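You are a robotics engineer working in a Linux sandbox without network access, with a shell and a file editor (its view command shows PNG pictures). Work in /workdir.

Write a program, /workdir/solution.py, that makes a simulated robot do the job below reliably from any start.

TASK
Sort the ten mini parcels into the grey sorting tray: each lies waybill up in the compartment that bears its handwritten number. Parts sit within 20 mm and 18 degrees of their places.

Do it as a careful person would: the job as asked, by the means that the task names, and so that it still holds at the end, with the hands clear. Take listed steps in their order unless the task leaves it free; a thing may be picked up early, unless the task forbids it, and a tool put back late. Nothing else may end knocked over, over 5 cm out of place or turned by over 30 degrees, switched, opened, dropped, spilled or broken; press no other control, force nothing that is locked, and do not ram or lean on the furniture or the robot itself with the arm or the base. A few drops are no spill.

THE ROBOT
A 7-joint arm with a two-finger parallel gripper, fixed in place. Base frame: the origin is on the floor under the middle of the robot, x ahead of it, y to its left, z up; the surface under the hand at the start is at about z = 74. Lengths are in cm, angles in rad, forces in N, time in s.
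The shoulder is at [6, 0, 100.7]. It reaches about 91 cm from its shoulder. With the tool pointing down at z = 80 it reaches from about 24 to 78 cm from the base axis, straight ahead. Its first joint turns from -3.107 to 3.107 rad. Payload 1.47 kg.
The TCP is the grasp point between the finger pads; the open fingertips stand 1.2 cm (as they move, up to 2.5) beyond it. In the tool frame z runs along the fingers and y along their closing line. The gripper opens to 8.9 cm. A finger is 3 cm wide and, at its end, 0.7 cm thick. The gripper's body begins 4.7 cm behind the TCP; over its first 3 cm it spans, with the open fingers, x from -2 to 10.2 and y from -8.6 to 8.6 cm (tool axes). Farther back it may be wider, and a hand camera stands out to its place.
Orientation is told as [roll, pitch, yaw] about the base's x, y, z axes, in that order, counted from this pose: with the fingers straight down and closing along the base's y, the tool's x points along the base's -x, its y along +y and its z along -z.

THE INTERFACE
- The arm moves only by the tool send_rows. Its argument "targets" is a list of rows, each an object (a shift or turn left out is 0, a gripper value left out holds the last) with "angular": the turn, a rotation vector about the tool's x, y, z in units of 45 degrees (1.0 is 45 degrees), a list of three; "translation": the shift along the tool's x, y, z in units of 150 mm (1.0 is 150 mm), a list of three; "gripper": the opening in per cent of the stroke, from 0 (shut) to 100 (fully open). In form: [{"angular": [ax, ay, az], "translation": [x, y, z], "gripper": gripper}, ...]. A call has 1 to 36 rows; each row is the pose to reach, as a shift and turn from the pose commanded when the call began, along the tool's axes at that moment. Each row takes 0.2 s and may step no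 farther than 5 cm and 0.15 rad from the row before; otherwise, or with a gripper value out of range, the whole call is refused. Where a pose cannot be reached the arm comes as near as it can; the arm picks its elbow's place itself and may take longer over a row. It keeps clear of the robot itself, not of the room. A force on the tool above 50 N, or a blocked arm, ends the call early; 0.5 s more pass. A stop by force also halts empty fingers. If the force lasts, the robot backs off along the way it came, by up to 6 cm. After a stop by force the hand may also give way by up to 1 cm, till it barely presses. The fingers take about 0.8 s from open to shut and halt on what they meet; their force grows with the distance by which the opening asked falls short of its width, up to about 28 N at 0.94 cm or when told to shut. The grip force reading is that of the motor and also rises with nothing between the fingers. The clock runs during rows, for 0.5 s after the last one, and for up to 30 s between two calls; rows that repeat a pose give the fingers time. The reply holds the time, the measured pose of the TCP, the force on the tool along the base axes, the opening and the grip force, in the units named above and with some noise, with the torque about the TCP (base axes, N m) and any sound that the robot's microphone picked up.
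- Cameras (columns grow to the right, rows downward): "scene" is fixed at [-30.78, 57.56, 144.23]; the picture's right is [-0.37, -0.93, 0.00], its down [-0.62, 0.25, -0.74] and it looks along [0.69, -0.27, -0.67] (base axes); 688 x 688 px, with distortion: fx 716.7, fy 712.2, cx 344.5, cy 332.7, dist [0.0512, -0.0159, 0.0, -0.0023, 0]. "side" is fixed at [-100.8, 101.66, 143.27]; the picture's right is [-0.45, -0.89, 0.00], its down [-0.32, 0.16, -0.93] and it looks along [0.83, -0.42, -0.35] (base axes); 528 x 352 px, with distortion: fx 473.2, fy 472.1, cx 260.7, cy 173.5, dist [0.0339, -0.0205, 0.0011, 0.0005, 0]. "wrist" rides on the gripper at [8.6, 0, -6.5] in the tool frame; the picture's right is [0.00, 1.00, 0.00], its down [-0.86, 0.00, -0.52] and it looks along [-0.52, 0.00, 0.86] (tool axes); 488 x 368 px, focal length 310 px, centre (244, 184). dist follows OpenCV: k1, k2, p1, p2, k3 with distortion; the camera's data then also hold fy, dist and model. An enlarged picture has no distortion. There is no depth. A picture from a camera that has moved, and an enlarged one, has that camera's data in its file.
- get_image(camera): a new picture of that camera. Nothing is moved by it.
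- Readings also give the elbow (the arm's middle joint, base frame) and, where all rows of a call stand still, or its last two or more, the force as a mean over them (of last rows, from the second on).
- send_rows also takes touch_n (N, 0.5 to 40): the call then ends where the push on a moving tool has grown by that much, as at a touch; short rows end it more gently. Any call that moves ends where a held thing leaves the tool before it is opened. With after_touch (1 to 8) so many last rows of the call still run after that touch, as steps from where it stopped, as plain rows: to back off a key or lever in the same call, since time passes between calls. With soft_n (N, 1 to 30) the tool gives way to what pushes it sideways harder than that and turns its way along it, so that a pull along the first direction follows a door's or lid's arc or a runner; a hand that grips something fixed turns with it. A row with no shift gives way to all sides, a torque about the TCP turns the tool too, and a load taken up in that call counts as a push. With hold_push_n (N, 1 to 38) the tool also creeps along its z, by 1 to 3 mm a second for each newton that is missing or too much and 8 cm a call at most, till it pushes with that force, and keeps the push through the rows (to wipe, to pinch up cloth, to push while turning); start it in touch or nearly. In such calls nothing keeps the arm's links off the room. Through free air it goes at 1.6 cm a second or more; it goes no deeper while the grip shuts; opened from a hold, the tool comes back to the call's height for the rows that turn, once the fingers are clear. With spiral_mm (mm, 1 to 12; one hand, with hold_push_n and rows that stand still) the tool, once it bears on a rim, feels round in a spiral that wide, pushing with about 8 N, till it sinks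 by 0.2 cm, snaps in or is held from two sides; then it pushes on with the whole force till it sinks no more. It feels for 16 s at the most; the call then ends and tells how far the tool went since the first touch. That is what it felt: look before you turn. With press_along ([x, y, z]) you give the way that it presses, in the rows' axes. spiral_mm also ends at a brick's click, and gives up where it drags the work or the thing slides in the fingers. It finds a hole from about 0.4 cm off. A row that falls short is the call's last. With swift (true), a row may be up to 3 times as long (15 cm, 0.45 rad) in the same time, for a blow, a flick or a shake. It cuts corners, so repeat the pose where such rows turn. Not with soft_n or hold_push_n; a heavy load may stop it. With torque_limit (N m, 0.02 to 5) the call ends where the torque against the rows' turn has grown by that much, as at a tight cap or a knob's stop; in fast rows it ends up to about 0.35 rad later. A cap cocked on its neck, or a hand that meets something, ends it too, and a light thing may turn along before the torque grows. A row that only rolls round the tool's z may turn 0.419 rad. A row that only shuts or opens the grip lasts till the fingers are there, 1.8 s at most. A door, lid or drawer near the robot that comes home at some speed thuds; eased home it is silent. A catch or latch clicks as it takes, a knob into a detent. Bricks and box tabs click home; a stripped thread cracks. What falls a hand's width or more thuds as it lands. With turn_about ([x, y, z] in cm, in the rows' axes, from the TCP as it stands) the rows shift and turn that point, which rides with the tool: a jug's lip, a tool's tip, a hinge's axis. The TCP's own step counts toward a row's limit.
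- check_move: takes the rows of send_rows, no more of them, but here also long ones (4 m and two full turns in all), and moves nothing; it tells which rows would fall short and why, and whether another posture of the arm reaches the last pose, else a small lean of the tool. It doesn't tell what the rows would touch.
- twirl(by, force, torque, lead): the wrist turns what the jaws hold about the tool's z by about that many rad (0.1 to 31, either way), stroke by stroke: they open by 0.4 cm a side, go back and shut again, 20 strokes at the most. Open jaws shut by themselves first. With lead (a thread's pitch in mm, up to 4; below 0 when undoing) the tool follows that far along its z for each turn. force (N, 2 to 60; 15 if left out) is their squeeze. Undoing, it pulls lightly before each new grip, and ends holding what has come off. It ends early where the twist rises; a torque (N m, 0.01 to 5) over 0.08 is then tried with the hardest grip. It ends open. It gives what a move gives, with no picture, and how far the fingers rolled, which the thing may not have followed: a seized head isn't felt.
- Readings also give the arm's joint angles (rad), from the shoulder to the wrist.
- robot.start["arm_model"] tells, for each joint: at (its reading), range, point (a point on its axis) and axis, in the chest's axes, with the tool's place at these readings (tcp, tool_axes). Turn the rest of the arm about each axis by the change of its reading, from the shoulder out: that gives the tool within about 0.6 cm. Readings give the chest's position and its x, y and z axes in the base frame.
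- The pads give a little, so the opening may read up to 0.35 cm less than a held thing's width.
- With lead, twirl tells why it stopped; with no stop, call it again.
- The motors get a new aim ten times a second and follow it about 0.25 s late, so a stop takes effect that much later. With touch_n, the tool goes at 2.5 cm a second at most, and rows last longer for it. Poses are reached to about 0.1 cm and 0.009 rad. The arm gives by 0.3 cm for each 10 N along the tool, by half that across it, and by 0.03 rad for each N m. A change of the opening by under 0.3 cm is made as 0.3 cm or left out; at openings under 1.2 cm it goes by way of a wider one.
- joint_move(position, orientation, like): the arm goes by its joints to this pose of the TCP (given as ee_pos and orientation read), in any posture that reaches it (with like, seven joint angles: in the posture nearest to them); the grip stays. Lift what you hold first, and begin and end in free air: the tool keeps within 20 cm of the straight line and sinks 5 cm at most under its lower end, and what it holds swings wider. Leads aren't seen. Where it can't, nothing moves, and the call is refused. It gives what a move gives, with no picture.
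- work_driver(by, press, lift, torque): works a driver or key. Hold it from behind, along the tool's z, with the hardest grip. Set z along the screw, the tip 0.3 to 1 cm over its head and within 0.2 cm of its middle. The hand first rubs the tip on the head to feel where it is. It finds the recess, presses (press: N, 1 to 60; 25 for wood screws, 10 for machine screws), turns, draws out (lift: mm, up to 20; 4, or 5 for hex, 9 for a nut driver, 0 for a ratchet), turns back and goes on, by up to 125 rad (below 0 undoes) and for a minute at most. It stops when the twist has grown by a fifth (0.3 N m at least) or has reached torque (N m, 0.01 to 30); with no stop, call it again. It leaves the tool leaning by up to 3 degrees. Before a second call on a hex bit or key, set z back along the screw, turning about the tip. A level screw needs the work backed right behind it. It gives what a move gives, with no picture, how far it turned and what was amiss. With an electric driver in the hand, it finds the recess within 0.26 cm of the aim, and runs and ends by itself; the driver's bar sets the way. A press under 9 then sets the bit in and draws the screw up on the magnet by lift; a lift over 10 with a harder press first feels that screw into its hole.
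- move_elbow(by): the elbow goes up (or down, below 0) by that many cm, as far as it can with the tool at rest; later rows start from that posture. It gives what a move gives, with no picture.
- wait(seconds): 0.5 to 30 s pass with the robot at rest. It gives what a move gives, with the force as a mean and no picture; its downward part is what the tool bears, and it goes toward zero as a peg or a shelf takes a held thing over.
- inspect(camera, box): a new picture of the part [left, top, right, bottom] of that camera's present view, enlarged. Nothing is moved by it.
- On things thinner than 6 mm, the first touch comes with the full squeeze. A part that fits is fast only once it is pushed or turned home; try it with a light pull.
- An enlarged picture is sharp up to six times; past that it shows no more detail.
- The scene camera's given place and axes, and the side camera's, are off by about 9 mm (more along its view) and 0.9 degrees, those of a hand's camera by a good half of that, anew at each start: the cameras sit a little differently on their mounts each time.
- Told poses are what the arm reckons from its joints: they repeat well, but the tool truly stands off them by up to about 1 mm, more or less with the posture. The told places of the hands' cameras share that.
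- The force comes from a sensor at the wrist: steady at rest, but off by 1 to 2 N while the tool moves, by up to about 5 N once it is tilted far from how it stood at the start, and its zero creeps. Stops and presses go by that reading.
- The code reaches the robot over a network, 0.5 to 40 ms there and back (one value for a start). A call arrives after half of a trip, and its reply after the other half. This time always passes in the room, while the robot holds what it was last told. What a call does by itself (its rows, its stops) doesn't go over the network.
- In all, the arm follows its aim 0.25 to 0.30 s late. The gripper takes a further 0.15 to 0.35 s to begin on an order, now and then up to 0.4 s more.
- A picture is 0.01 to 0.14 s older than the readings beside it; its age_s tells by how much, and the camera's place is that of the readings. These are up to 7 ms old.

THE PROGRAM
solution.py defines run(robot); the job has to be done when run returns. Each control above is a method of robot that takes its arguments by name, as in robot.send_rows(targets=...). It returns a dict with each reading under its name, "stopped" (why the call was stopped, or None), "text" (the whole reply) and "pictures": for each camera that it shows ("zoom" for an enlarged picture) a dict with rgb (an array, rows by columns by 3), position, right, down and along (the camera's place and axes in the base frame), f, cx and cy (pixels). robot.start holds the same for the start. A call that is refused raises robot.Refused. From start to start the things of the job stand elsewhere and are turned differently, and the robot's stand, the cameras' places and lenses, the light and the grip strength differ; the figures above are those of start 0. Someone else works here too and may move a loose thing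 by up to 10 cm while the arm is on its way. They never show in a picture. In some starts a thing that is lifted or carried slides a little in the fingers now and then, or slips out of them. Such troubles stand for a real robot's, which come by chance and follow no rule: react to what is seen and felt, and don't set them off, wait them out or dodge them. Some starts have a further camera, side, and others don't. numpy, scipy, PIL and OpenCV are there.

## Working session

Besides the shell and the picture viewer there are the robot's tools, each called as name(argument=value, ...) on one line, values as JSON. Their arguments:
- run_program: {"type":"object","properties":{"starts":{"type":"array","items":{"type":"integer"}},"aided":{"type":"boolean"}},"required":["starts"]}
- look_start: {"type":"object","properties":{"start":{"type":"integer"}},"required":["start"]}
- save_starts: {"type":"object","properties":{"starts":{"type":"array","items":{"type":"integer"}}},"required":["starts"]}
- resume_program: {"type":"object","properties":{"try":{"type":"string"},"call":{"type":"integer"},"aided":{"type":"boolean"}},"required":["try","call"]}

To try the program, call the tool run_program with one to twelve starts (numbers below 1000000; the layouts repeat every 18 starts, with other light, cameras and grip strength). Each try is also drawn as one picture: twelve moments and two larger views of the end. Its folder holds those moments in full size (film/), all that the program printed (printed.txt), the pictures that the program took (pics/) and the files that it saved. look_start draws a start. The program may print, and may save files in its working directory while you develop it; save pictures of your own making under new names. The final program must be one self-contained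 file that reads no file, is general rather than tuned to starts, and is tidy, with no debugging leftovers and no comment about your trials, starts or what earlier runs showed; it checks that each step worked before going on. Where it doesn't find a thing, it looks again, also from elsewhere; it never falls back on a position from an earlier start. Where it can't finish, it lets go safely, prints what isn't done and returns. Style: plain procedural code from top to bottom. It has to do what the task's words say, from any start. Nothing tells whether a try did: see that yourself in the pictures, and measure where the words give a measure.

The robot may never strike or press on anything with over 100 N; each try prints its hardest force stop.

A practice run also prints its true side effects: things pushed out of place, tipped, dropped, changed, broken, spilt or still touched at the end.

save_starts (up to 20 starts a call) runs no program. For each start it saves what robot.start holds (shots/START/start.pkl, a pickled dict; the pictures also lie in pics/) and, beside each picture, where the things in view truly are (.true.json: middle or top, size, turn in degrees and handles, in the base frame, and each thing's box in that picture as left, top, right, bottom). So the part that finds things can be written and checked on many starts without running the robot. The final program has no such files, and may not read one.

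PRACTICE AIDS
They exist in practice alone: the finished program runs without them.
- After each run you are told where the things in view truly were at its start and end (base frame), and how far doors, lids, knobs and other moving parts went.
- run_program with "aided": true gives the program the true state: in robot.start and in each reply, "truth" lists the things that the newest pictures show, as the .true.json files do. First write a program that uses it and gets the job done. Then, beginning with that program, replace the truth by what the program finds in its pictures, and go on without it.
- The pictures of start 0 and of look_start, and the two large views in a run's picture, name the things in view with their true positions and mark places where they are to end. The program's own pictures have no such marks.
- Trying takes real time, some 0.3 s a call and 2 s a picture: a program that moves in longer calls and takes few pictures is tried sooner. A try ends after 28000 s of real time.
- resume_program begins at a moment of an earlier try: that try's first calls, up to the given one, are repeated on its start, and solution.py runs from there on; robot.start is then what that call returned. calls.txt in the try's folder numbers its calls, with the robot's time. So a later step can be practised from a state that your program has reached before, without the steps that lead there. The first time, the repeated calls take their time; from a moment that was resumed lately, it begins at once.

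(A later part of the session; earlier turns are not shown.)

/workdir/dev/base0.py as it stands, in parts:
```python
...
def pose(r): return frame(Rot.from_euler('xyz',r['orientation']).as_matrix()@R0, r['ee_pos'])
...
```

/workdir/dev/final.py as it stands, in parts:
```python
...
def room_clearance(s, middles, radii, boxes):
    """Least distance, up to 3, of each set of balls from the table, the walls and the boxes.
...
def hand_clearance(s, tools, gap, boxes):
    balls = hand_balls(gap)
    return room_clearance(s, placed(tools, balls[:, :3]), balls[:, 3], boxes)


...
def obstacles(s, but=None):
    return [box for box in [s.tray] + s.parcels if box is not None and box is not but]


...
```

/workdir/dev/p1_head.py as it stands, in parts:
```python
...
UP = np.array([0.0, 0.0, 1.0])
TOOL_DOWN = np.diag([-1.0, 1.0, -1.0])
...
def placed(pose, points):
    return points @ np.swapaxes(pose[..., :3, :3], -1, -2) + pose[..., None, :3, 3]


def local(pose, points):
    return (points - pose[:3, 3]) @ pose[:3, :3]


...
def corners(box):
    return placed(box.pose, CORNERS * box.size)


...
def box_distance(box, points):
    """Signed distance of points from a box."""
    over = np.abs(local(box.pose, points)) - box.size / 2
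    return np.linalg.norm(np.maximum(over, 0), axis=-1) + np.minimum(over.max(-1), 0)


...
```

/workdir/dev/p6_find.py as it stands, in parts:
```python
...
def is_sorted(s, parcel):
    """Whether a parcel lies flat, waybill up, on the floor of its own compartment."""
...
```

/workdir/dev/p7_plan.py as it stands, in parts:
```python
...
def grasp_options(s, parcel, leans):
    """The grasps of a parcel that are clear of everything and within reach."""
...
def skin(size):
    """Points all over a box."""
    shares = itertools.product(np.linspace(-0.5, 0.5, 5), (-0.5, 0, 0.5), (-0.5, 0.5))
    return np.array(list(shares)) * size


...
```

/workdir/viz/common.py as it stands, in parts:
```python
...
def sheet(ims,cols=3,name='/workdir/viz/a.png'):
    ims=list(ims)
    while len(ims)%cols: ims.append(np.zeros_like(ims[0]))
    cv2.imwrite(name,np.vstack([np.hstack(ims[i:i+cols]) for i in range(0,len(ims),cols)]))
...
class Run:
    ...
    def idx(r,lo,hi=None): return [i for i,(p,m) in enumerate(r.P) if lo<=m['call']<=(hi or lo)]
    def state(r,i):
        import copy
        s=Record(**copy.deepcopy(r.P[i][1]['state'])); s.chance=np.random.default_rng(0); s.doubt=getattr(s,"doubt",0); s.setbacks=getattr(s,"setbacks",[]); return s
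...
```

```bash
cd /workdir && cat dev/p3_move.py viz/common.py dev/debug.py; cat dev/build.sh
```

```text
# ---------------------------------------------------------------- moving

def note(s, reply):
    """Keep the readings of a reply."""
    axes = Rotation.from_euler("xyz", reply["orientation"]).as_matrix() @ TOOL_DOWN
    s.tool, s.joints = frame(axes, reply["ee_pos"]), np.array(reply["joint angles"])
    s.gap, s.grip, s.stopped = reply["finger_gap"], reply["grasp_force"], reply["stopped"]
    return reply


def follow(s, poses, step=3.0, angle=0.12, **options):
    """Take the tool along straight lines through the poses; False if the arm was stopped."""
    knots = np.array([s.tool, *poses])
    shifts = np.diff(knots[:, :3, 3], axis=0)
    twists = Rotation.from_matrix(knots[1:, :3, :3] @ knots[:-1, :3, :3].transpose(0, 2, 1)).as_rotvec()
    spans = np.maximum(np.linalg.norm(shifts, axis=1) / step, np.linalg.norm(twists, axis=1) / angle)
    clock = np.r_[0, np.cumsum(spans + 1e-6)]
    places = np.interp(np.linspace(0, clock[-1], int(clock[-1]) + 2)[1:], clock, np.arange(len(knots)))
    leg = np.minimum(places.astype(int), len(spans) - 1)
    share = (places - leg)[:, None]
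    path = frame(turn(share * twists[leg]) @ knots[leg, :3, :3], knots[leg, :3, 3] + share * shifts[leg])
    for part in np.array_split(path, int(np.ceil(len(path) / 36))):
        rows = [{"translation": (move[:3, 3] / 15).tolist(),
                 "angular": (Rotation.from_matrix(move[:3, :3]).as_rotvec() * 4 / np.pi).tolist()}
                for move in np.linalg.inv(s.tool) @ part]
        note(s, s.robot.send_rows(targets=rows, **options))
        distance, twist = apart(s.tool, part[-1])
        if s.stopped or distance > 0.8 or twist > 0.06:
            return False
    return True


def set_grip(s, gap):
    s.asked = float(np.clip(gap, 0, STROKE))
    note(s, s.robot.send_rows(targets=[{"gripper": 100 * s.asked / STROKE}]))


def squeeze(s, width):
    """Close in small steps to a grip that spares a carton; False if nothing that wide is met."""
    while s.grip < 7 and s.gap - s.asked < 0.4:
        if s.gap < width - 0.7:
            return False
        set_grip(s, min(s.asked - 0.31, s.gap - 0.42))
    return True


def joint_way(s, goal):
    """Postures that lead the empty hand to a goal posture clear of everything, or None."""
    boxes, shares = obstacles(s), np.linspace(0, 1, 21)[:, None]

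    def clearance(joints):
        tools = forward(s.arm, joints)[0]
        return np.minimum(hand_clearance(s, tools, s.gap, boxes), arm_clearance(s, joints, boxes))

    ends = clearance(np.array([s.joints, goal])) - 0.2
    needed = np.minimum(np.minimum(ends[0] + 8 * shares, ends[1] + 8 * (1 - shares)), 2.5)[:, 0]
    if (clearance(s.joints + shares * (goal - s.joints)) >= needed).all():
        return [goal]
    rng = np.random.default_rng(0)
    for spread in (0.15, 0.3, 0.5):
        detours = rng.normal(0, spread, (60, 7)) * [1, 1, 0.3, 1, 0.6, 1, 1]
        for detour in sorted(detours, key=np.linalg.norm):
            vias = [np.clip(s.joints + k * (goal - s.joints) + detour, s.arm.low, s.arm.high)
                    for k in (0.15, 0.85)]
            knots = np.array([s.joints, *vias, goal])
            line = [np.interp(shares[:, 0], [0, 0.2, 0.8, 1], column) for column in knots.T]
            if (clearance(np.transpose(line)) >= needed).all():
                return vias + [goal]
    return None


def travel(s, goal):
    """Go to a posture by the joints; False if there is no way."""
    way = joint_way(s, goal)
    for joints in way or []:
        tool = forward(s.arm, joints[None])[0][0]
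        angles = Rotation.from_matrix(tool[:3, :3] @ TOOL_DOWN).as_euler("xyz")
        try:
            note(s, s.robot.joint_move(position=tool[:3, 3].tolist(), orientation=angles.tolist(),
                                       like=joints.tolist()))
        except s.robot.Refused:
            return False
        if s.stopped:
            raise Trouble(f"the arm was stopped on its way: {s.stopped}")
    return way is not None


def aim_camera(s, target, eyes):
    """Look at the target from about the first of the eye places that the arm can take."""
    eyes = np.array(eyes)
    spins = np.arange(12) * np.pi / 6
    along = np.repeat(unit(target - eyes), len(spins), 0)
    level = np.tile(np.c_[np.cos(spins), np.sin(spins), 0 * spins], (len(eyes), 1))
    right = unit(np.cross(level, along))
    cameras = frame(np.stack([right, np.cross(along, right), along], 2),
                    np.repeat(eyes, len(spins), 0))
    tools = cameras @ np.linalg.inv(s.mount)
    boxes = obstacles(s)
    usable = np.flatnonzero((hand_clearance(s, tools, s.gap, boxes) > 2.5)
                            & (tools[:, 2, 2] < -0.6))
    if not len(usable):
        return False
    which, joints = postures(s.arm, tools[usable])
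    which = usable[which]
    cost = (np.abs(joints - s.joints).max(1) + strain(s.arm, joints) + 4 * tools[which, 2, 2]
            + 3 * (which // len(spins)))
    clear = arm_clearance(s, joints, boxes) > 2.5
    return any(travel(s, joints[k]) for k in [k for k in np.argsort(cost) if clear[k]][:4])


import pickle, sys, time, json, os
exec(open('/workdir/dev/final.py').read())
np.set_printoptions(precision=2,suppress=True,linewidth=170)
def draw(view,boxes,marks=None):
    im=view.rgb[...,::-1].copy()
    if marks is not None:
        im[marks==0]=im[marks==0]//2+np.array([90,0,0],'u1'); e=(marks>0)&~grown(marks>0,-1); im[e]=(0,255,255)
    for b in boxes:
        if local(view.pose,corners(b))[:,2].min()<1: continue
        p=project(view,corners(b))
        for i in range(8):
            for k in (1,2,4):
                if not i&k: cv2.line(im,tuple((p[i]*8).astype(int)),tuple((p[i|k]*8).astype(int)),(0,0,255),1,cv2.LINE_AA,3)
    return im
def sheet(ims,cols=3,name='/workdir/viz/a.png'):
    ims=list(ims)
    while len(ims)%cols: ims.append(np.zeros_like(ims[0]))
    cv2.imwrite(name,np.vstack([np.hstack(ims[i:i+cols]) for i in range(0,len(ims),cols)]))
def load6(n):
    tp,ts,st,out=pickle.load(open(f'/workdir/runs/006_start{n}/data.pkl','rb'))
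    s=Record(arm=read_arm(st),tray=None,parcels=[],correction=np.eye(4),floor=74.,gap=8.9,doubt=0,setbacks=[],chance=np.random.default_rng(0),impatient=False)
    note(s,st); s.mount=np.linalg.inv(s.tool)@camera_pose(st['pictures']['wrist'])
    p=st['pictures']['scene']; s.table=find_table(s,[make_view(p,colour_cast(p))]); s.cast=np.median([colour_cast(o[3]) for o in out],0)
    return s,[wrist_view(s,o[3]) for o in out]

import glob
class Run:
    def __init__(r,d):
        r.d=glob.glob(f'/workdir/runs/{d}*')[0]; r.P=pickle.load(open(r.d+'/pics.pkl','rb'))
        fs=[f for f in glob.glob(r.d+'/pics/*.png') if ('wrist' in f or 'zoom' in f) and not os.path.basename(f).startswith('000')]
        r.files=sorted(fs,key=lambda f:int(os.path.basename(f).split('_')[0]))
        if len(r.files)!=len(r.P): print('count mismatch',len(r.files),len(r.P))
    def idx(r,lo,hi=None): return [i for i,(p,m) in enumerate(r.P) if lo<=m['call']<=(hi or lo)]
    def state(r,i):
        import copy
        s=Record(**copy.deepcopy(r.P[i][1]['state'])); s.chance=np.random.default_rng(0); s.doubt=getattr(s,"doubt",0); s.setbacks=getattr(s,"setbacks",[]); return s
    def pic(r,i): return dict(r.P[i][0],rgb=cv2.imread(r.files[i])[...,::-1].copy())
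    def view(r,i,s=None):
        s0=r.state(i)
        if s is not None: s0.correction,s0.mount,s0.cast=s.correction,s.mount,s.cast
        return wrist_view(s0,r.pic(i))


# ======== development logging (not part of the final program)
import pickle, time, traceback, os
_log=open('log.txt','w'); _t0=time.time(); _S=[None]; _pics=[]; _events=[]
np.set_printoptions(precision=2,suppress=True,linewidth=200)
def L(*a):
    print(f'[{time.time()-_t0:5.0f} c{_calls[0]}]',*a,file=_log,flush=True)
_calls=[0]
def desc(s,p):
    if p is None: return 'None'
    x=local(s.table.pose,p.pose[:3,3]); n=getattr(p,'place',None)
    return f"#{s.numbers[n] if n is not None else '?'} tb({x[0]:.1f},{x[1]:.1f}) z{p.pose[2,3]-s.floor:.2f} up{p.pose[2,:3]} size{p.size}"
def eul(T): return np.degrees(Rotation.from_matrix(T[:3,:3]@TOOL_DOWN).as_euler('ZXY')).round(0)
def _wrap(name,after=None,before=None):
    f=globals()[name]
    def g(*a,**k):
        if before: before(*a,**k)
        t=time.time(); r=f(*a,**k)
        if after: after(r,time.time()-t,*a,**k)
        return r
    globals()[name]=g
def _state(s):
    import copy
    return copy.deepcopy({k:v for k,v in vars(s).items() if k not in('robot','digits','chance')})
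def _wv(r,t,s,picture):
    if not any(p is picture for p,_ in _pics): _pics.append((picture,dict(call=_calls[0],state=_state(s))))
_wrap('wrist_view',_wv)
_wrap('get_bearings',lambda r,t,s:(L('bearings corr',s.correction[:3,3],np.degrees(Rotation.from_matrix(s.correction[:3,:3]).as_rotvec()),'floor',round(s.floor,2),'table',s.table.pose[:2,3],s.table.size,'tray',s.tray.pose[:3,3],local(s.table.pose,s.tray.pose[:3,3]),s.numbers),[L('   ',desc(s,p)) for p in s.parcels]))
_wrap('refit_parcel',lambda r,t,s,p,v,*a,**k:L('  refit',len(v),'views good',r.good,'share %.2f'%r.share,'moved %.2f %.2f'%apart(r.box.pose,p.pose),r.box.size))
_wrap('study',lambda r,t,s,p:L('study ->',desc(s,r),'misfit',None if r.misfit is None else np.sort(r.misfit)[:2]),lambda s,p:L('STUDY',desc(s,p),'n',len(s.parcels)))
_wrap('plan_carry',lambda r,t,s,p,g,goals:L(f'  plan {t:.1f}s grasps {len(g)} goals {len(goals.poses)} tray {goals.in_tray} ->',None if r is None else f"grasp {eul(r.grasp.tool)} {getattr(r.grasp,'kind',[0]*4)[3]} open {r.grasp.opening:.1f} cost {r.grasp.cost:.1f} goal {local(s.table.pose,r.goal[:3,3])} up {r.goal[2,:3].round(1)} hand {eul(r.route[-1])} level {(r.route[-1]@r.grasp.hold)[2,3]-r.goal[2,3]:.1f}"))
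_h=[None]; _fit=[None]
def _mh(r,t,s):
    g=s.held[1]; d=np.linalg.inv(frame(origin=_h[0][:3,3]))@g.hold; L('  hold shift',d[:3,3],'turn',np.degrees(Rotation.from_matrix(g.hold[:3,:3]@_h[0][:3,:3].T).as_rotvec()).round(1),'gap',s.gap,'fit',_fit[0].good,'%.2f'%_fit[0].share)
_wrap('fit_box',lambda r,*a,**k:_fit.__setitem__(0,r))
_wrap('measure_hold',_mh,lambda s:_h.__setitem__(0,s.held[1].hold))
_c=[0]
_wrap('squeeze',lambda r,t,s,w:L('  squeeze',r,'steps',_calls[0]-_c[0],'gap',s.gap,'of %.2f asked %.2f'%(w,s.asked),'F',s.grip) if _calls[0]>_c[0] or s.held is None else None,lambda s,w:_c.__setitem__(0,_calls[0]))
_wrap('lower',lambda r,t,s,tool,*a:L('  lowered',r,'dz %.2f'%(s.tool[2,3]-tool[2,3]),'touch' if s.stopped else 'no touch','F',s.grip,s.joints))
_wrap('follow',lambda r,t,s,poses,**k:None if r or k.get('step')==0.12 else L('  follow stopped',s.stopped,k,'off %.2f %.2f'%apart(s.tool,poses[-1]),s.joints))
_wrap('travel',lambda r,t,s,g:None if r else L('  travel failed',g))
_p=[None]
def _pl(r,t,s,plan):
    p=_p[0]; L('placed',desc(s,p),'sorted',is_sorted(s,p),(np.linalg.inv(compartments(s)[p.place])@p.pose)[:3,3] if p.place is not None else '')
_wrap('place',_pl,lambda s,plan:_p.__setitem__(0,s.held[0]))
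_wrap('take_stock',lambda r,t,s:L('STOCK',len(s.parcels)))
_wrap('inspect_tray',lambda r,t,s:(L('INSPECT',r),[L('   ',desc(s,p),(np.linalg.inv(compartments(s)[p.place])@p.pose)[:3,3] if p.place is not None else '') for p in s.parcels]))
_ti=Trouble.__init__
def _tinit(self,m): _ti(self,m); L('TROUBLE',m); _events.append(m)
Trouble.__init__=_tinit
class _Robot:
    def __init__(s,r): s._r=r; s.start=r.start; s.Refused=r.Refused
    def __getattr__(s,n):
        def f(**k):
            _calls[0]+=1
            try: r=getattr(s._r,n)(**k)
            except s._r.Refused as e: L('  REFUSED',n,e); raise
            extra=[x for x in r if x not in ('stopped','text','t','ee_pos','orientation','force','mean force','wrist_torque','finger_gap','grasp_force','joint angles','elbow','chest position','chest axes','pictures','truth','taken',"joints allow a turn about the tool's z of") and 'times' not in x and x!='stops so far' and not x.startswith('stopped in row')]
            if extra: L('  extra',n,{x:r[x] for x in extra})
            return r
        return f
_run=run
def run(robot):
    try: _run(_Robot(robot))
    finally:
        L('END'); pickle.dump([({k:v for k,v in p.items() if k!='rgb'},m) for p,m in _pics],open('pics.pkl','wb'))
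#!/bin/bash
cd /workdir; cat dev/p[1-8]_*.py > dev/final.py
if [ "$1" = final ]; then cp dev/final.py solution.py; else cat dev/final.py dev/debug.py > solution.py; fi
python3 -c "import ast;ast.parse(open('/workdir/solution.py').read())"; wc -l dev/final.py
```

```bash
cd /workdir && ls runs/012_start7 runs/012_start7/film; grep -n "plan\|TROUBLE" runs/012_start13/log.txt | head -70
```

```text
runs/012_start7:
calls.txt
film
film.png
log.txt
pics
pics.pkl
printed.txt
solution.py

runs/012_start7/film:
00_0s.png
01_36s.png
02_73s.png
03_109s.png
04_156s.png
05_220s.png
06_273s.png
07_376s.png
08_525s.png
09_648s.png
10_758s.png
11_874s.png
25:[   65 c48]   plan 0.2s grasps 139 goals 330 tray True -> grasp [153.   0.   0.] 1.6 open 7.8 cost -1.6 goal [-16.48   8.95   3.29] up [0. 0. 1.] hand [ 5.  0. -0.] level 2.7
36:[  113 c74]   plan 0.2s grasps 76 goals 330 tray True -> grasp [-92.   0. -10.] 1.6 open 7.8 cost -1.1 goal [-16.26  -2.95   3.34] up [0. 0. 1.] hand [-175.   -0.  -10.] level 2.7
47:[  152 c102]   plan 0.1s grasps 70 goals 330 tray True -> grasp [162.   0. -10.] 1.6 open 7.6 cost -0.4 goal [-1.86 -2.69  3.39] up [-0. -0.  1.] hand [-175.   -0.  -10.] level 6.0
50:[  163 c112] TROUBLE a parcel was not where the fingers went for it
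55:[  188 c134]   plan 3.4s grasps 36 goals 330 tray True -> None
56:[  191 c134]   plan 2.6s grasps 36 goals 280 tray False -> None
57:[  191 c134] TROUBLE a parcel can't be taken where it lies
61:[  210 c146]   plan 2.6s grasps 24 goals 330 tray True -> None
62:[  213 c146]   plan 2.4s grasps 24 goals 208 tray False -> None
63:[  213 c146] TROUBLE a parcel can't be taken where it lies
67:[  229 c156]   plan 0.1s grasps 82 goals 330 tray True -> grasp [101.  -0.   0.] 2.8 open 7.9 cost -2.8 goal [-8.9  -2.82  3.79] up [-0. -0.  1.] hand [-175.   -0.    0.] level 2.7
78:[  267 c181]   plan 0.2s grasps 64 goals 852 tray False -> grasp [-159.    0.   40.] 3.4 open 7.7 cost -2.1 goal [29.51 -5.95  6.58] up [-1.  0. -0.] hand [-146.    0.  -50.] level 3.0
88:[  314 c209]   plan 0.2s grasps 181 goals 314 tray False -> grasp [-146.    0.   50.] 3.4 open 7.3 cost -1.7 goal [29.51 -5.95  3.33] up [0. 0. 1.] hand [-146.    0.  -40.] level 3.0
98:[  351 c233]   plan 0.1s grasps 84 goals 330 tray True -> grasp [-145.    0.   10.] 1.9 open 7.5 cost -1.8 goal [-9.04  9.08  3.55] up [-0. -0.  1.] hand [-175.   -0.   10.] level 2.7
109:[  398 c261]   plan 0.1s grasps 44 goals 330 tray True -> grasp [-155.    5.    0.] 1.6 open 7.7 cost -0.2 goal [ 5.34 -2.56  3.51] up [0. 0. 1.] hand [-175.   -0.    0.] level 2.3
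120:[  439 c288]   plan 0.2s grasps 58 goals 864 tray False -> grasp [165.   0.  60.] 3.4 open 6.3 cost -1.1 goal [33.01  1.05  6.23] up [1. 0. 0.] hand [154.  -0. -30.] level 3.0
130:[  476 c312]   plan 0.2s grasps 164 goals 392 tray False -> grasp [65.  0. 50.] 3.4 open 7.2 cost -1.7 goal [29.51  1.05  3.1 ] up [0. 0. 1.] hand [ 64.  -0. -40.] level 3.0
140:[  518 c339]   plan 0.1s grasps 80 goals 330 tray True -> grasp [-114.   -0.   10.] 1.6 open 7.3 cost -1.5 goal [5.12 9.34 3.41] up [-0. -0.  1.] hand [-175.   -0.   10.] level 2.7
151:[  559 c368]   plan 0.1s grasps 50 goals 864 tray False -> grasp [-178.   -0.   50.] 3.4 open 7.6 cost -1.7 goal [-29.99   4.55   6.04] up [-1.  0. -0.] hand [-116.    0.  -40.] level 3.0
161:[  599 c394]   plan 0.1s grasps 122 goals 364 tray False -> grasp [-115.   -0.   50.] 3.4 open 7.5 cost -1.7 goal [-29.99   4.55   3.44] up [0. 0. 1.] hand [-56.   0. -40.] level 3.0
171:[  641 c420]   plan 0.1s grasps 84 goals 330 tray True -> grasp [124.   0.  10.] 2.3 open 7.5 cost -2.2 goal [-1.84  9.22  3.73] up [0. 0. 1.] hand [-175.   -0.   10.] level 6.0
182:[  684 c445]   plan 0.2s grasps 80 goals 864 tray False -> grasp [-9. -0. 40.] 3.4 open 5.8 cost -2.1 goal [-33.49  -2.45   5.66] up [-1.  0. -0.] hand [  4.   0. -50.] level 3.0
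192:[  721 c469]   plan 0.1s grasps 104 goals 376 tray False -> grasp [-84.   0.  50.] 2.8 open 7.1 cost -1.3 goal [-33.49  -2.45   2.97] up [0. 0. 1.] hand [-26.   0. -40.] level 3.0
202:[  757 c494]   plan 0.1s grasps 70 goals 330 tray True -> grasp [-26.  -0.  -0.] 1.3 open 7.2 cost -1.2 goal [12.54 -2.42  3.19] up [0. 0. 1.] hand [ 5.  0. -0.] level 6.0
213:[  802 c521]   plan 2.8s grasps 24 goals 330 tray True -> None
214:[  805 c521]   plan 2.4s grasps 24 goals 346 tray False -> None
215:[  805 c521] TROUBLE a parcel can't be taken where it lies
219:[  818 c528]   plan 2.8s grasps 36 goals 330 tray True -> None
220:[  821 c528]   plan 2.5s grasps 36 goals 388 tray False -> None
221:[  821 c528] TROUBLE a parcel can't be taken where it lies
225:[  835 c537]   plan 2.7s grasps 36 goals 330 tray True -> None
226:[  838 c537]   plan 2.4s grasps 36 goals 388 tray False -> None
227:[  838 c537] TROUBLE a parcel can't be taken where it lies
231:[  853 c548]   plan 2.8s grasps 23 goals 330 tray True -> None
232:[  856 c548]   plan 2.7s grasps 23 goals 348 tray False -> None
233:[  856 c548] TROUBLE a parcel can't be taken where it lies
237:[  873 c559]   plan 2.7s grasps 24 goals 330 tray True -> None
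238:[  875 c559]   plan 2.3s grasps 24 goals 348 tray False -> None
239:[  875 c559] TROUBLE a parcel can't be taken where it lies
243:[  890 c566]   plan 2.5s grasps 38 goals 330 tray True -> None
244:[  893 c566]   plan 2.4s grasps 38 goals 388 tray False -> None
245:[  893 c566] TROUBLE a parcel can't be taken where it lies
249:[  907 c575]   plan 2.6s grasps 36 goals 330 tray True -> None
250:[  910 c575]   plan 2.4s grasps 36 goals 388 tray False -> None
251:[  910 c575] TROUBLE a parcel can't be taken where it lies
255:[  923 c586]   plan 2.9s grasps 24 goals 330 tray True -> None
256:[  926 c586]   plan 2.4s grasps 24 goals 348 tray False -> None
257:[  926 c586] TROUBLE a parcel can't be taken where it lies
261:[  941 c597]   plan 2.8s grasps 24 goals 330 tray True -> None
262:[  944 c597]   plan 2.3s grasps 24 goals 348 tray False -> None
263:[  944 c597] TROUBLE a parcel can't be taken where it lies
267:[  957 c604]   plan 2.5s grasps 38 goals 330 tray True -> None
268:[  960 c604]   plan 2.4s grasps 38 goals 388 tray False -> None
269:[  960 c604] TROUBLE a parcel can't be taken where it lies
273:[  975 c613]   plan 2.6s grasps 36 goals 330 tray True -> None
274:[  978 c613]   plan 2.5s grasps 36 goals 388 tray False -> None
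275:[  978 c613] TROUBLE a parcel can't be taken where it lies
279:[  994 c624]   plan 2.8s grasps 23 goals 330 tray True -> None
280:[  997 c624]   plan 2.4s grasps 23 goals 348 tray False -> None
281:[  997 c624] TROUBLE a parcel can't be taken where it lies
```

```bash
cd /workdir && cat > viz/t1.py <<'E'
exec(open('/workdir/viz/common.py').read())
def eul(T): return np.degrees(Rotation.from_matrix(T[:3,:3]@TOOL_DOWN).as_euler('ZXY')).round(0)
for name,call in (('012_start7',583),('012_start13',521),('012_start13',528)):
    r=Run(name); i=r.idx(call-3,call)[-1]; s=r.state(i)
    print(name,'table',s.table.size)
    for p in s.parcels:
        if not is_sorted(s,p):
            print(local(s.table.pose,p.pose[:3,3]),np.degrees(np.arctan2(*(p.pose[:3,0]@s.table.pose[:3,:3])[1::-1])),p.size,p.pose[:3,3])
            g=grasp_options(s,p,range(-30,31,10))
            for o in sorted(g,key=lambda o:o.cost)[:5]: print('   ',eul(o.tool),o.kind,round(o.cost,2),o.joints,hand_clearance(s,o.tool[None],o.width,obstacles(s,p)),room_clearance(s,placed(p.pose,skin(p.size))[None]+UP,0,[]))
E
python3 viz/t1.py
```

```text
012_start7 table [102.02  39.96   2.4 ]
[45.68  0.47  2.98] 160.09253105001403 [9.25 5.41 3.55] [ 53.62 -41.12  75.7 ]
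    [-104.    0.  -10.] (1, np.float64(-1.0), np.float64(-0.17453292519943295), np.float64(2.3), np.False_) -2.12 [-0.66  0.72 -0.01  1.61 -0.22  0.75 -1.84] [1.06] [0.06]
    [-104.    0.    0.] (1, np.float64(-1.0), np.float64(0.0), np.float64(2.8), np.False_) -1.91 [-0.7   0.76 -0.    1.54  0.    0.85 -2.03] [0.59] [0.06]
    [-104.    0.    0.] (1, np.float64(-1.0), np.float64(0.0), np.float64(2.3), np.False_) -1.88 [-0.7   0.75 -0.    1.53  0.    0.86 -2.03] [0.59] [0.06]
    [-104.    0.  -10.] (1, np.float64(-1.0), np.float64(-0.17453292519943295), np.float64(2.8), np.False_) -1.68 [-0.66  0.73 -0.01  1.61 -0.22  0.74 -1.84] [0.57] [0.06]
    [76. -0. 30.] (1, np.float64(1.0), np.float64(0.5235987755982988), np.float64(2.3), np.True_) -1.26 [-0.53  0.68 -0.04  1.73 -0.77  0.71  1.84] [0.89] [0.06]
012_start13 table [101.97  39.9    2.4 ]
[-45.05   9.17   2.62] -132.27747163744553 [10.94  5.85  2.84] [50.36 46.33 75.49]
    [142.   0.   0.] (1, np.float64(1.0), np.float64(0.0), np.float64(2.3), np.True_) -1.11 [ 0.79  0.82  0.    1.42 -0.    0.9   1.45] [0.54] [0.09]
    [141.  -5. -10.] (1, np.float64(1.0), np.float64(-0.17453292519943295), np.float64(1.9), np.True_) -1.04 [0.74 0.77 0.01 1.52 0.25 0.8  1.25] [0.47] [0.09]
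    [142.   0.   0.] (1, np.float64(1.0), np.float64(0.0), np.float64(1.9), np.True_) -0.99 [ 0.79  0.82  0.    1.42 -0.    0.91  1.45] [0.79] [0.09]
    [142.   0.   0.] (1, np.float64(1.0), np.float64(0.0), np.float64(1.6), np.True_) -0.82 [ 0.79  0.81  0.    1.42 -0.    0.91  1.45] [0.79] [0.09]
    [141.  -5. -10.] (1, np.float64(1.0), np.float64(-0.17453292519943295), np.float64(1.6), np.True_) -0.16 [0.74 0.77 0.01 1.52 0.24 0.81 1.25] [0.76] [0.09]
[-46.65 -13.93   3.14] -114.60799885959774 [8.85 5.19 3.88] [27.21 46.16 76.01]
    [-25.   9.  30.] (1, np.float64(-1.0), np.float64(0.5235987755982988), np.float64(2.8), np.False_) 0.61 [ 0.89  0.47  0.01  2.06  0.82  0.78 -2.49] [0.36] [0.13]
    [-25.   9.  30.] (1, np.float64(-1.0), np.float64(0.5235987755982988), np.float64(2.3), np.False_) 0.7 [ 0.91  0.45  0.01  2.08  0.83  0.78 -2.48] [0.69] [0.13]
    [155.  -9. -30.] (1, np.float64(1.0), np.float64(-0.5235987755982988), np.float64(2.8), np.True_) 1.25 [0.89 0.47 0.01 2.06 0.82 0.78 0.65] [0.36] [0.13]
    [157.  -4. -30.] (1, np.float64(1.0), np.float64(-0.5235987755982988), np.float64(1.9), np.True_) 1.28 [0.87 0.49 0.01 1.98 0.69 0.89 0.76] [0.64] [0.13]
    [-23.   4.  30.] (1, np.float64(-1.0), np.float64(0.5235987755982988), np.float64(1.9), np.False_) 1.28 [ 0.87  0.49  0.01  1.98  0.69  0.89 -2.38] [0.64] [0.13]
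012_start13 table [101.97  39.9    2.4 ]
[-45.06   9.16   2.62] -132.39225557064188 [10.94  5.85  2.84] [50.35 46.34 75.49]
    [141.  -5. -10.] (1, np.float64(1.0), np.float64(-0.17453292519943295), np.float64(1.9), np.True_) -1.01 [0.74 0.77 0.01 1.52 0.25 0.8  1.26] [0.47] [0.08]
    [142.   0.   0.] (1, np.float64(1.0), np.float64(0.0), np.float64(1.6), np.True_) -0.81 [ 0.79  0.81  0.    1.42 -0.    0.91  1.45] [0.79] [0.08]
    [142.   0.   0.] (1, np.float64(1.0), np.float64(0.0), np.float64(1.9), np.True_) -0.8 [ 0.79  0.82  0.    1.42 -0.    0.91  1.45] [0.79] [0.08]
    [142.   0.   0.] (1, np.float64(1.0), np.float64(0.0), np.float64(2.3), np.True_) -0.67 [ 0.79  0.82  0.    1.42 -0.    0.9   1.45] [0.54] [0.08]
    [141.  -5. -10.] (1, np.float64(1.0), np.float64(-0.17453292519943295), np.float64(1.6), np.True_) 0.41 [0.74 0.77 0.01 1.52 0.24 0.81 1.26] [0.76] [0.08]
[-46.65 -13.93   3.14] -114.60799885959774 [8.85 5.19 3.88] [27.21 46.16 76.01]
    [-25.   9.  30.] (1, np.float64(-1.0), np.float64(0.5235987755982988), np.float64(2.8), np.False_) 0.61 [ 0.89  0.47  0.01  2.06  0.82  0.78 -2.49] [0.36] [0.13]
    [-25.   9.  30.] (1, np.float64(-1.0), np.float64(0.5235987755982988), np.float64(2.3), np.False_) 0.7 [ 0.91  0.45  0.01  2.08  0.83  0.78 -2.48] [0.69] [0.13]
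    [155.  -9. -30.] (1, np.float64(1.0), np.float64(-0.5235987755982988), np.float64(2.8), np.True_) 1.25 [0.89 0.47 0.01 2.06 0.82 0.78 0.65] [0.36] [0.13]
    [157.  -4. -30.] (1, np.float64(1.0), np.float64(-0.5235987755982988), np.float64(1.9), np.True_) 1.28 [0.87 0.49 0.01 1.98 0.69 0.89 0.76] [0.64] [0.13]
    [-23.   4.  30.] (1, np.float64(-1.0), np.float64(0.5235987755982988), np.float64(1.9), np.False_) 1.28 [ 0.87  0.49  0.01  1.98  0.69  0.89 -2.38] [0.64] [0.13]
```

View /workdir/runs/012_start13/film.png

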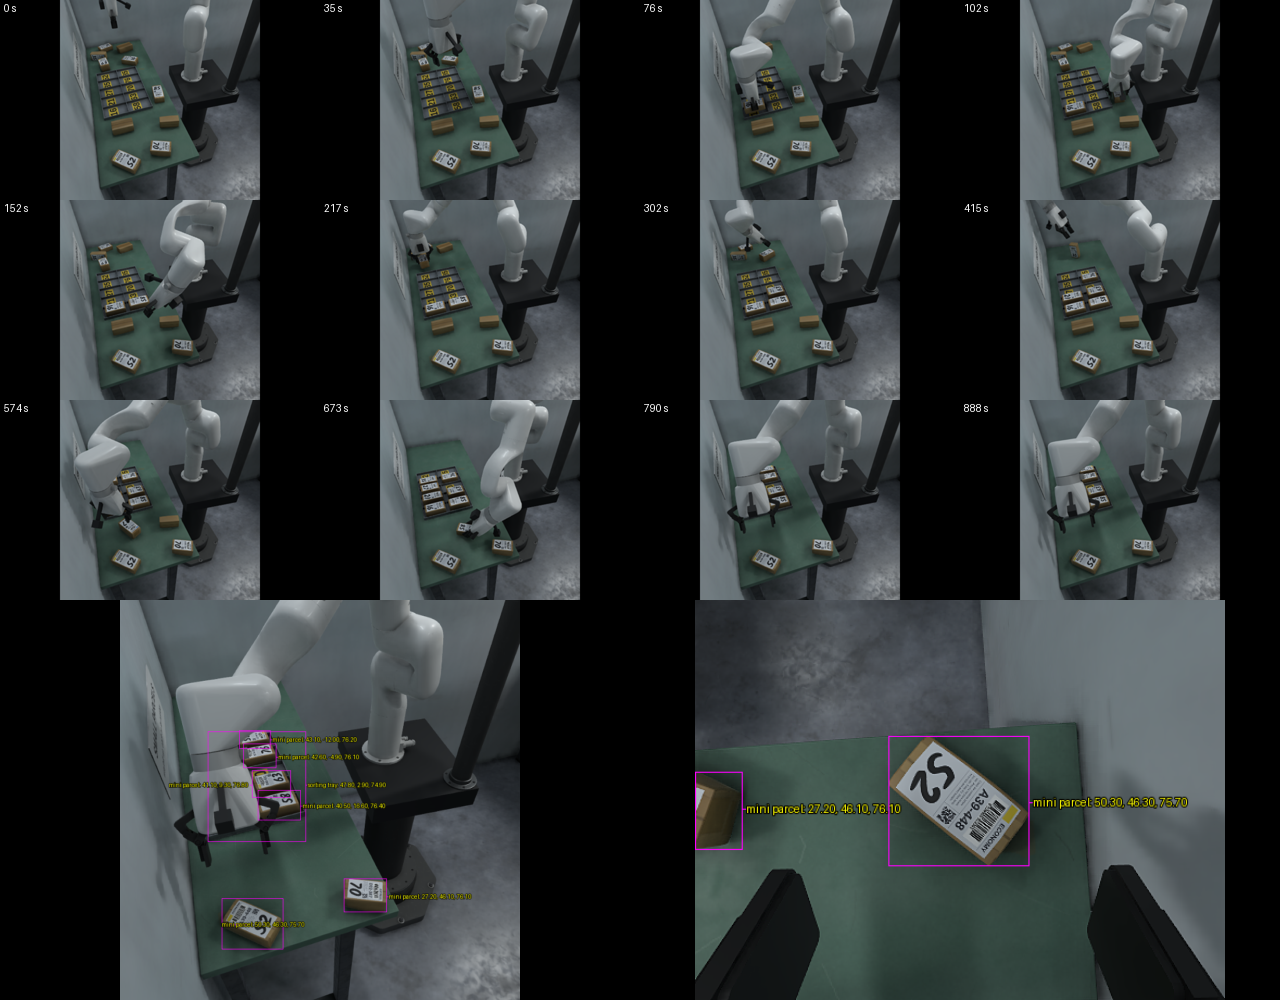

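```bash
cd /workdir && grep -h -c . runs/012*/log.txt | tr '\n' ' '; echo; for d in runs/012*; do echo "== $d $(grep TROUBLE $d/log.txt | sed 's/.*TROUBLE //' | sort | uniq -c | tr '\n' ';')"; done; grep "heard\|leant\|extra\|REFUSED\|follow stopped\|travel failed" runs/012*/log.txt | cut -c1-220 | head -60
```

```text
235 246 272 282 245 253 246 245 248 272 268 245 
== runs/012_start10 
== runs/012_start11       1 a parcel slipped out of the fingers;
== runs/012_start12       2 a parcel slipped out of the fingers;      1 a parcel was not where the fingers went for it;
== runs/012_start13      14 a parcel can't be taken where it lies;      1 a parcel was not where the fingers went for it;
== runs/012_start15       1 a parcel slipped out of the fingers;
== runs/012_start16       1 a parcel could not be put where it was meant to go;
== runs/012_start17       1 a parcel was not where the fingers went for it;
== runs/012_start3       1 a parcel was not where the fingers went for it;
== runs/012_start6       1 a parcel slipped out of the fingers;
== runs/012_start7       7 a parcel can't be taken where it lies;      4 a parcel slipped out of the fingers;
== runs/012_start8       2 a parcel slipped out of the fingers;      1 the tray has moved;
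== runs/012_start9       1 a parcel slipped out of the fingers;      1 a parcel was not where the fingers went for it;
runs/012_start11/log.txt:[  658 c409]   follow stopped stopped in row 3: the held thing left the tool; the commanded pose is now the measured one {'step': 1.0} off 0.05 0.00 [ 1.43  0.42  0.04  1.97 -0.03  0.75 -0.45]
runs/012_start12/log.txt:[  241 c164]   follow stopped stopped in row 3: the held thing left the tool; the commanded pose is now the measured one {'step': 1.0} off 0.13 0.00 [ 0.3   0.27  0.04  2.25 -0.15  0.46 -2.7 ]
runs/012_start12/log.txt:[  288 c194]   follow stopped stopped in row 31: the held thing left the tool; the commanded pose is now the measured one {'step': 2.0} off 2.75 0.00 [ 1.62 -0.79 -1.88  1.96 -0.87  1.08 -3.02]
runs/012_start15/log.txt:[  426 c270]   follow stopped stopped in row 3: the held thing left the tool; the commanded pose is now the measured one {'step': 1.0} off 0.04 0.00 [ 1.44  0.67 -0.01  1.56  0.01  0.91  2.05]
runs/012_start6/log.txt:[  665 c434]   follow stopped stopped in row 3: the held thing left the tool; the commanded pose is now the measured one {'step': 1.0} off 0.10 0.00 [ 0.9   0.31 -0.01  2.15  0.    0.69  0.27]
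runs/012_start7/log.txt:[  205 c140]   follow stopped stopped in row 15: the held thing left the tool; the commanded pose is now the measured one {'step': 2.0} off 0.14 0.01 [ 0.18  0.14 -0.05  2.24  0.01  0.76  0.05]
runs/012_start7/log.txt:[  255 c179]   follow stopped stopped in row 5: the held thing left the tool; the commanded pose is now the measured one {'step': 2.0} off 3.03 0.05 [ 0.65 -0.01 -0.04  2.55  0.02  0.59  0.47]
runs/012_start7/log.txt:[  522 c342]   follow stopped stopped in row 14: the held thing left the tool; the commanded pose is now the measured one {'step': 2.0} off 1.33 0.21 [-0.23  0.44 -0.18  1.93 -0.37  1.1  -0.74]
runs/012_start7/log.txt:[  619 c404]   follow stopped stopped in row 12: the held thing left the tool; the commanded pose is now the measured one {'step': 2.0} off 9.85 1.32 [-0.52  0.04 -0.05  2.53  2.08  0.32 -2.4 ]
runs/012_start8/log.txt:[   87 c61]   follow stopped stopped in row 21: the held thing left the tool; the commanded pose is now the measured one {'step': 2.0} off 0.32 0.01 [-0.16  0.21  0.27  2.28 -0.11  0.67  0.33]
runs/012_start8/log.txt:[  373 c265]   follow stopped stopped in row 3: the held thing left the tool; the commanded pose is now the measured one {'step': 1.0} off 0.04 0.00 [ 0.59  0.45  0.04  1.93  0.23  0.76 -1.7 ]
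runs/012_start9/log.txt:[   67 c53]   follow stopped stopped in row 12: the force on the tool changed by as much as was asked; the commanded pose now lies on the row's line, as far along as the tool got {'step': 0.5, 'to
runs/012_start9/log.txt:[  542 c348]   follow stopped stopped in row 8: the held thing left the tool; the commanded pose is now the measured one {'step': 2.0} off 4.34 1.02 [ 0.46  0.74 -0.24  1.38  0.36  0.97 -1.23]
```

```bash
cd /workdir && grep -h "squeeze True" runs/012*/log.txt | awk '{print $NF}' | sort -n | awk '{a[NR]=$1} END{print NR, a[1], a[int(NR*.1)], a[int(NR*.5)], a[int(NR*.9)], a[int(NR*.98)], a[NR]}'; grep -h "squeeze True" runs/012*/log.txt | sort -k14 -n -t' ' | awk '$NF>17' ; grep -B12 -A8 "tray has moved" runs/012_start8/log.txt | cut -c1-200; grep -B22 -A12 "could not be put" runs/012_start16/log.txt | cut -c1-200
```

```text
244 0.1 7.6 11.8 15.0 15.9 16.4
[   58 c49]   refit 3 views good 212 share 0.98 moved 0.16 0.00 [9.9  5.37 3.83]
[   58 c50] study -> #16 tb(26.1,-2.3) z1.91 up[ 0. -0.  1.] size[9.9  5.37 3.83] misfit [0.07 0.31]
[   64 c50]   plan 0.6s grasps 132 goals 330 tray True -> grasp [165.  -0.   0.] 1.9 open 7.6 cost -2.0 goal [-13.57   5.2    3.41] up [0. 0. 1.] hand [172.   0.  -0.] level 2.7
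[   69 c53]   refit 1 views good 111 share 0.91 moved 0.07 0.01 [9.9  5.37 3.83]
[   73 c56]   refit 1 views good 101 share 0.83 moved 0.11 0.02 [9.9  5.37 3.83]
[   77 c59]   squeeze True steps 2 gap 5.36 of 5.37 asked 4.87 F 12.0
[   87 c61]   follow stopped stopped in row 21: the held thing left the tool; the commanded pose is now the measured one {'step': 2.0} off 0.32 0.01 [-0.16  0.21  0.27  2.28 -0.11  0.67  0.33]
[   88 c62]   squeeze False steps 1 gap 4.6 of 5.36 asked 4.50 F 2.2
[   88 c62] TROUBLE a parcel slipped out of the fingers
[   97 c70]   refit 3 views good 150 share 0.81 moved 0.20 0.15 [9.89 5.13 4.16]
[   97 c70]   refit 3 views good 68 share 0.31 moved 0.45 0.00 [10.91  4.64  4.37]
[   97 c70] STUDY #? tb(-12.3,4.4) z2.24 up[ 0.02 -0.15  0.99] size[9.89 5.13 4.16] n 10
[  108 c79] TROUBLE the tray has moved
[  140 c115]   refit 11 views good 189 share 0.91 moved 0.04 0.03 [10.07  5.29  4.17]
[  140 c115] STOCK 10
[  140 c115] STUDY #? tb(-12.3,4.4) z2.24 up[ 0.02 -0.15  0.99] size[9.89 5.13 4.16] n 10
[  150 c124]   refit 4 views good 233 share 0.90 moved 0.18 0.14 [9.74 5.58 4.12]
[  151 c125] study -> #16 tb(-12.3,4.5) z2.12 up[ 0.07 -0.03  1.  ] size[9.74 5.58 4.12] misfit [0.07 0.31]
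[  152 c125]   plan 0.2s grasps 53 goals 330 tray True -> grasp [174.  -1.   0.] 1.9 open 7.8 cost -1.4 goal [-19.29   5.27   3.56] up [-0.  0.  1.] hand [174.   0.   4.] level 2.7
[  156 c128]   refit 1 views good 103 share 0.86 moved 0.21 0.02 [9.74 5.58 4.12]
[  159 c131]   refit 1 views good 73 share 0.61 moved 0.33 0.04 [9.74 5.58 4.12]
[  213 c140]   refit 1 views good 114 share 0.97 moved 0.07 0.00 [9.61 5.2  4.54]
[  217 c143]   refit 1 views good 85 share 0.85 moved 0.11 0.01 [9.61 5.2  4.54]
[  220 c145]   squeeze True steps 1 gap 5.32 of 5.20 asked 5.01 F 8.0
[  227 c148]   hold shift [-0.24  0.    0.24] turn [ 0.3  0.3 -0.4] gap 5.32 fit 66 0.68
[  237 c151]   lowered True dz -0.18 touch F 7.8 [ 0.07  0.41 -0.27  2.08  0.18  0.67  2.81]
[  240 c154]   refit 1 views good 110 share 0.93 moved 0.24 0.01 [9.61 5.2  4.54]
[  240 c154] placed #27 tb(-1.0,10.0) z2.61 up[-0.01  0.01  1.  ] size[9.61 5.2  4.54] sorted True [ 0.24 -0.    2.31]
[  240 c154] STUDY #? tb(-13.2,-12.6) z1.92 up[0. 0. 1.] size[10.18  5.41  3.84] n 10
[  248 c161]   refit 3 views good 191 share 0.91 moved 0.09 0.01 [10.2   5.5   3.76]
[  248 c162] study -> #58 tb(-13.1,-12.5) z1.88 up[0. 0. 1.] size[10.2   5.5   3.76] misfit [0.12 0.24]
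[  250 c162]   plan 0.2s grasps 68 goals 330 tray True -> grasp [-93.  -5. -10.] 1.6 open 7.7 cost -0.5 goal [-15.52  -1.58   3.38] up [0. 0. 1.] hand [-179.   -0.  -10.] level 2.7
[  257 c167]   refit 1 views good 105 share 0.86 moved 0.06 0.00 [10.2   5.5   3.76]
[  260 c170]   refit 1 views good 92 share 0.75 moved 0.07 0.01 [10.2   5.5   3.76]
[  265 c173]   squeeze True steps 2 gap 5.61 of 5.50 asked 5.10 F 11.9
[  272 c176]   hold shift [-0.    0.01  0.69] turn [-0.4  5.3  0.1] gap 5.61 fit 54 0.50
[  272 c176]   plan 0.2s grasps 1 goals 330 tray True -> grasp [-179.   -0.  -10.] 1.6 open 7.7 cost -0.5 goal [-15.52  -1.58   3.38] up [0. 0. 1.] hand [-179.   -0.  -15.] level 2.7
[  274 c178]   hold shift [-0.2   0.02 -0.34] turn [-1.9 -5.6 -0. ] gap 5.61 fit 60 0.60
[  274 c178]   plan 0.4s grasps 1 goals 330 tray True -> grasp [-178.   -0.  -16.] 1.6 open 7.7 cost -0.5 goal [-15.52  -1.58   3.38] up [0. 0. 1.] hand [-179.   -2.  -10.] level 2.7
[  277 c180]   hold shift [0.29 0.01 0.43] turn [0.  6.4 0. ] gap 5.61 fit 50 0.45
[  277 c180]   plan 0.2s grasps 1 goals 330 tray True -> grasp [-179.   -2.  -10.] 1.6 open 7.7 cost -0.5 goal [-15.52  -1.58   3.38] up [0. 0. 1.] hand [-179.   -2.  -16.] level 2.7
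[  279 c182]   hold shift [-0.27  0.02 -0.43] turn [-1.1 -6.4  0. ] gap 5.61 fit 62 0.64
[  279 c182]   plan 0.2s grasps 1 goals 330 tray True -> grasp [-179.   -2.  -16.] 1.6 open 7.7 cost -0.5 goal [-15.52  -1.58   3.38] up [0. 0. 1.] hand [-179.   -3.  -10.] level 2.7
[  279 c182] TROUBLE a parcel could not be put where it was meant to go
[  279 c182]   plan 0.1s grasps 1 goals 86 tray False -> grasp [-179.   -2.  -16.] 1.6 open 7.7 cost -0.5 goal [-26.45   8.05   3.08] up [ 0. -0.  1.] hand [151.  -3. -10.] level 6.3
[  293 c186]   lowered True dz -0.34 touch F 12.9 [0.2  0.43 0.06 2.03 0.19 0.78 0.61]
[  296 c189]   refit 1 views good 110 share 0.90 moved 0.26 0.00 [10.2   5.5   3.76]
[  296 c189] placed #58 tb(-26.4,8.3) z1.88 up[ 0. -0.  1.] size[10.2   5.5   3.76] sorted False [ -9.78 -10.94   1.58]
[  296 c189] STUDY #58 tb(-26.4,8.3) z1.88 up[ 0. -0.  1.] size[10.2   5.5   3.76] n 10
[  306 c198]   refit 3 views good 306 share 0.84 moved 0.02 0.01 [10.2   5.5   3.76]
[  306 c198] study -> #58 tb(-26.4,8.3) z1.88 up[ 0. -0.  1.] size[10.2   5.5   3.76] misfit [0.12 0.24]
[  308 c198]   plan 0.2s grasps 93 goals 330 tray True -> grasp [151.   0.   0.] 1.6 open 7.7 cost -1.6 goal [-15.52  -1.58   3.38] up [0. 0. 1.] hand [-179.   -0.    0.] level 6.0
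[  314 c203]   refit 1 views good 110 share 0.90 moved 0.03 0.01 [10.2   5.5   3.76]
[  318 c206]   refit 1 views good 105 share 0.86 moved 0.03 0.00 [10.2   5.5   3.76]
[  322 c209]   squeeze True steps 2 gap 5.48 of 5.50 asked 4.95 F 13.0
[  328 c212]   hold shift [-0.13  0.    0.23] turn [-1.  -0.7 -0.1] gap 5.48 fit 65 0.64
```

```bash
cd /workdir && grep -h -B3 -A3 "squeeze True.*F 0.1" runs/012*/log.txt | cut -c1-200; cat > viz/t2.py <<'E'
exec(open('/workdir/viz/common.py').read())
names=[f'009_start{k}' for k in range(6)]+[f'012_start{k}' for k in (6,7,8,9,10,11,12,13)]+['008_start14']+[f'012_start{k}' for k in (15,16,17)]
S=[]
ims=[]
for name in names:
    r=Run(name+('' if len(name)>10 else '')) if False else None
    d=f'/workdir/runs/{name}'; P=pickle.load(open(d+'/pics.pkl','rb'))
    st=[m['state'] for p,m in P if len(m['state']['parcels'])>=9][0]
    s=Record(**st); S.append(s)
    im=np.full((220,540,3),255,'u1')
    def dr(b,c):
        p=local(s.table.pose,corners(b))[:,:2]*[5,-5]+[270,110]
        cv2.polylines(im,[cv2.convexHull(p.astype('i4'))],True,c,1)
    dr(s.table,(0,150,0)); dr(s.tray,(80,80,80))
    for p in s.parcels: dr(p,(0,0,200))
    cv2.putText(im,name[4:],(20,30),0,0.5,(0,0,0))
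    ims.append(im)
    L,D,_=s.table.size
    gaps=[]
    for p in s.parcels:
        c=local(s.table.pose,corners(p)); 
        pts=placed(p.pose,np.array(list(itertools.product(np.linspace(-.5,.5,9),repeat=3)))*p.size)
        gaps.append([L/2-c[:,0].max(),L/2+c[:,0].min(),D/2-c[:,1].max(),D/2+c[:,1].min(),box_distance(s.tray,pts).min(),min(box_distance(o,pts).min() for o in s.parcels if o is not p)])
    print(name,len(s.parcels),np.min(gaps,0),local(s.table.pose,s.arm.points[0])[:2])
pickle.dump([vars(s) for s in S],open('/workdir/viz/layouts.pkl','wb'))
sheet(ims,3)
E
python3 viz/t2.py
```

```text
[  189 c135]   plan 0.2s grasps 61 goals 330 tray True -> grasp [-149.   -0.    0.] 1.9 open 7.7 cost -2.0 goal [-14.44   8.46   3.32] up [ 0. -0.  1.] hand [-178.    0.    0.] level 6.0
[  192 c138]   refit 1 views good 119 share 0.99 moved 0.03 0.00 [9.88 5.51 3.64]
[  195 c141]   refit 1 views good 85 share 0.92 moved 0.03 0.02 [9.88 5.51 3.64]
[  198 c143]   squeeze True steps 1 gap 6.34 of 5.51 asked 5.34 F 0.1
[  200 c145] TROUBLE a parcel was not where the fingers went for it
[  207 c153]   refit 3 views good 188 share 0.90 moved 0.04 0.00 [9.91 5.33 3.76]
[  207 c153] STUDY #? tb(42.2,-5.7) z1.70 up[0. 0. 1.] size[9.33 5.3  3.4 ] n 10
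009_start0 10 [2.61 0.79 3.26 3.32 2.27 2.05] [-10.87 -46.94]
009_start1 10 [7.33 3.58 3.84 3.18 2.73 1.9 ] [  0.72 -44.51]
009_start2 10 [3.88 4.66 4.35 3.03 2.75 2.46] [ -1.22 -38.96]
009_start3 10 [3.65 5.65 1.33 0.09 2.26 1.8 ] [ -7.46 -48.43]
009_start4 10 [1.2  1.28 1.89 2.85 1.96 2.01] [ -7.78 -39.54]
009_start5 10 [ 6.06  2.92  2.13  8.1   3.34 -2.51] [ -7.42 -50.28]
012_start6 10 [3.6  4.79 6.87 2.74 3.53 0.38] [ -2.3  -40.44]
012_start7 10 [0.12 0.38 3.3  2.18 2.57 2.15] [ -0.46 -42.29]
012_start8 10 [5.72 0.41 3.55 2.71 3.22 2.57] [ -5.17 -39.64]
012_start9 10 [4.2  2.19 5.38 1.67 1.97 2.46] [  0.59 -53.47]
012_start10 10 [1.93 4.13 4.2  1.99 2.11 1.96] [ -4.45 -47.12]
012_start11 10 [1.   1.64 7.56 2.31 2.83 1.91] [ -0.69 -50.8 ]
012_start12 10 [12.01  2.2   2.58  2.03  2.32  2.26] [-11.4  -37.04]
012_start13 10 [3.08 0.36 2.91 1.93 1.83 2.6 ] [ -2.23 -38.59]
008_start14 10 [0.65 0.76 2.77 5.64 2.12 2.79] [  4.39 -51.94]
012_start15 10 [ 6.86  3.13 10.07  0.88  2.58  1.79] [ -6.72 -44.41]
012_start16 10 [4.95 9.81 3.01 1.68 1.86 2.25] [-12.35 -39.67]
012_start17 10 [3.38 1.18 3.86 0.76 1.31 2.25] [ -7.97 -37.08]
```

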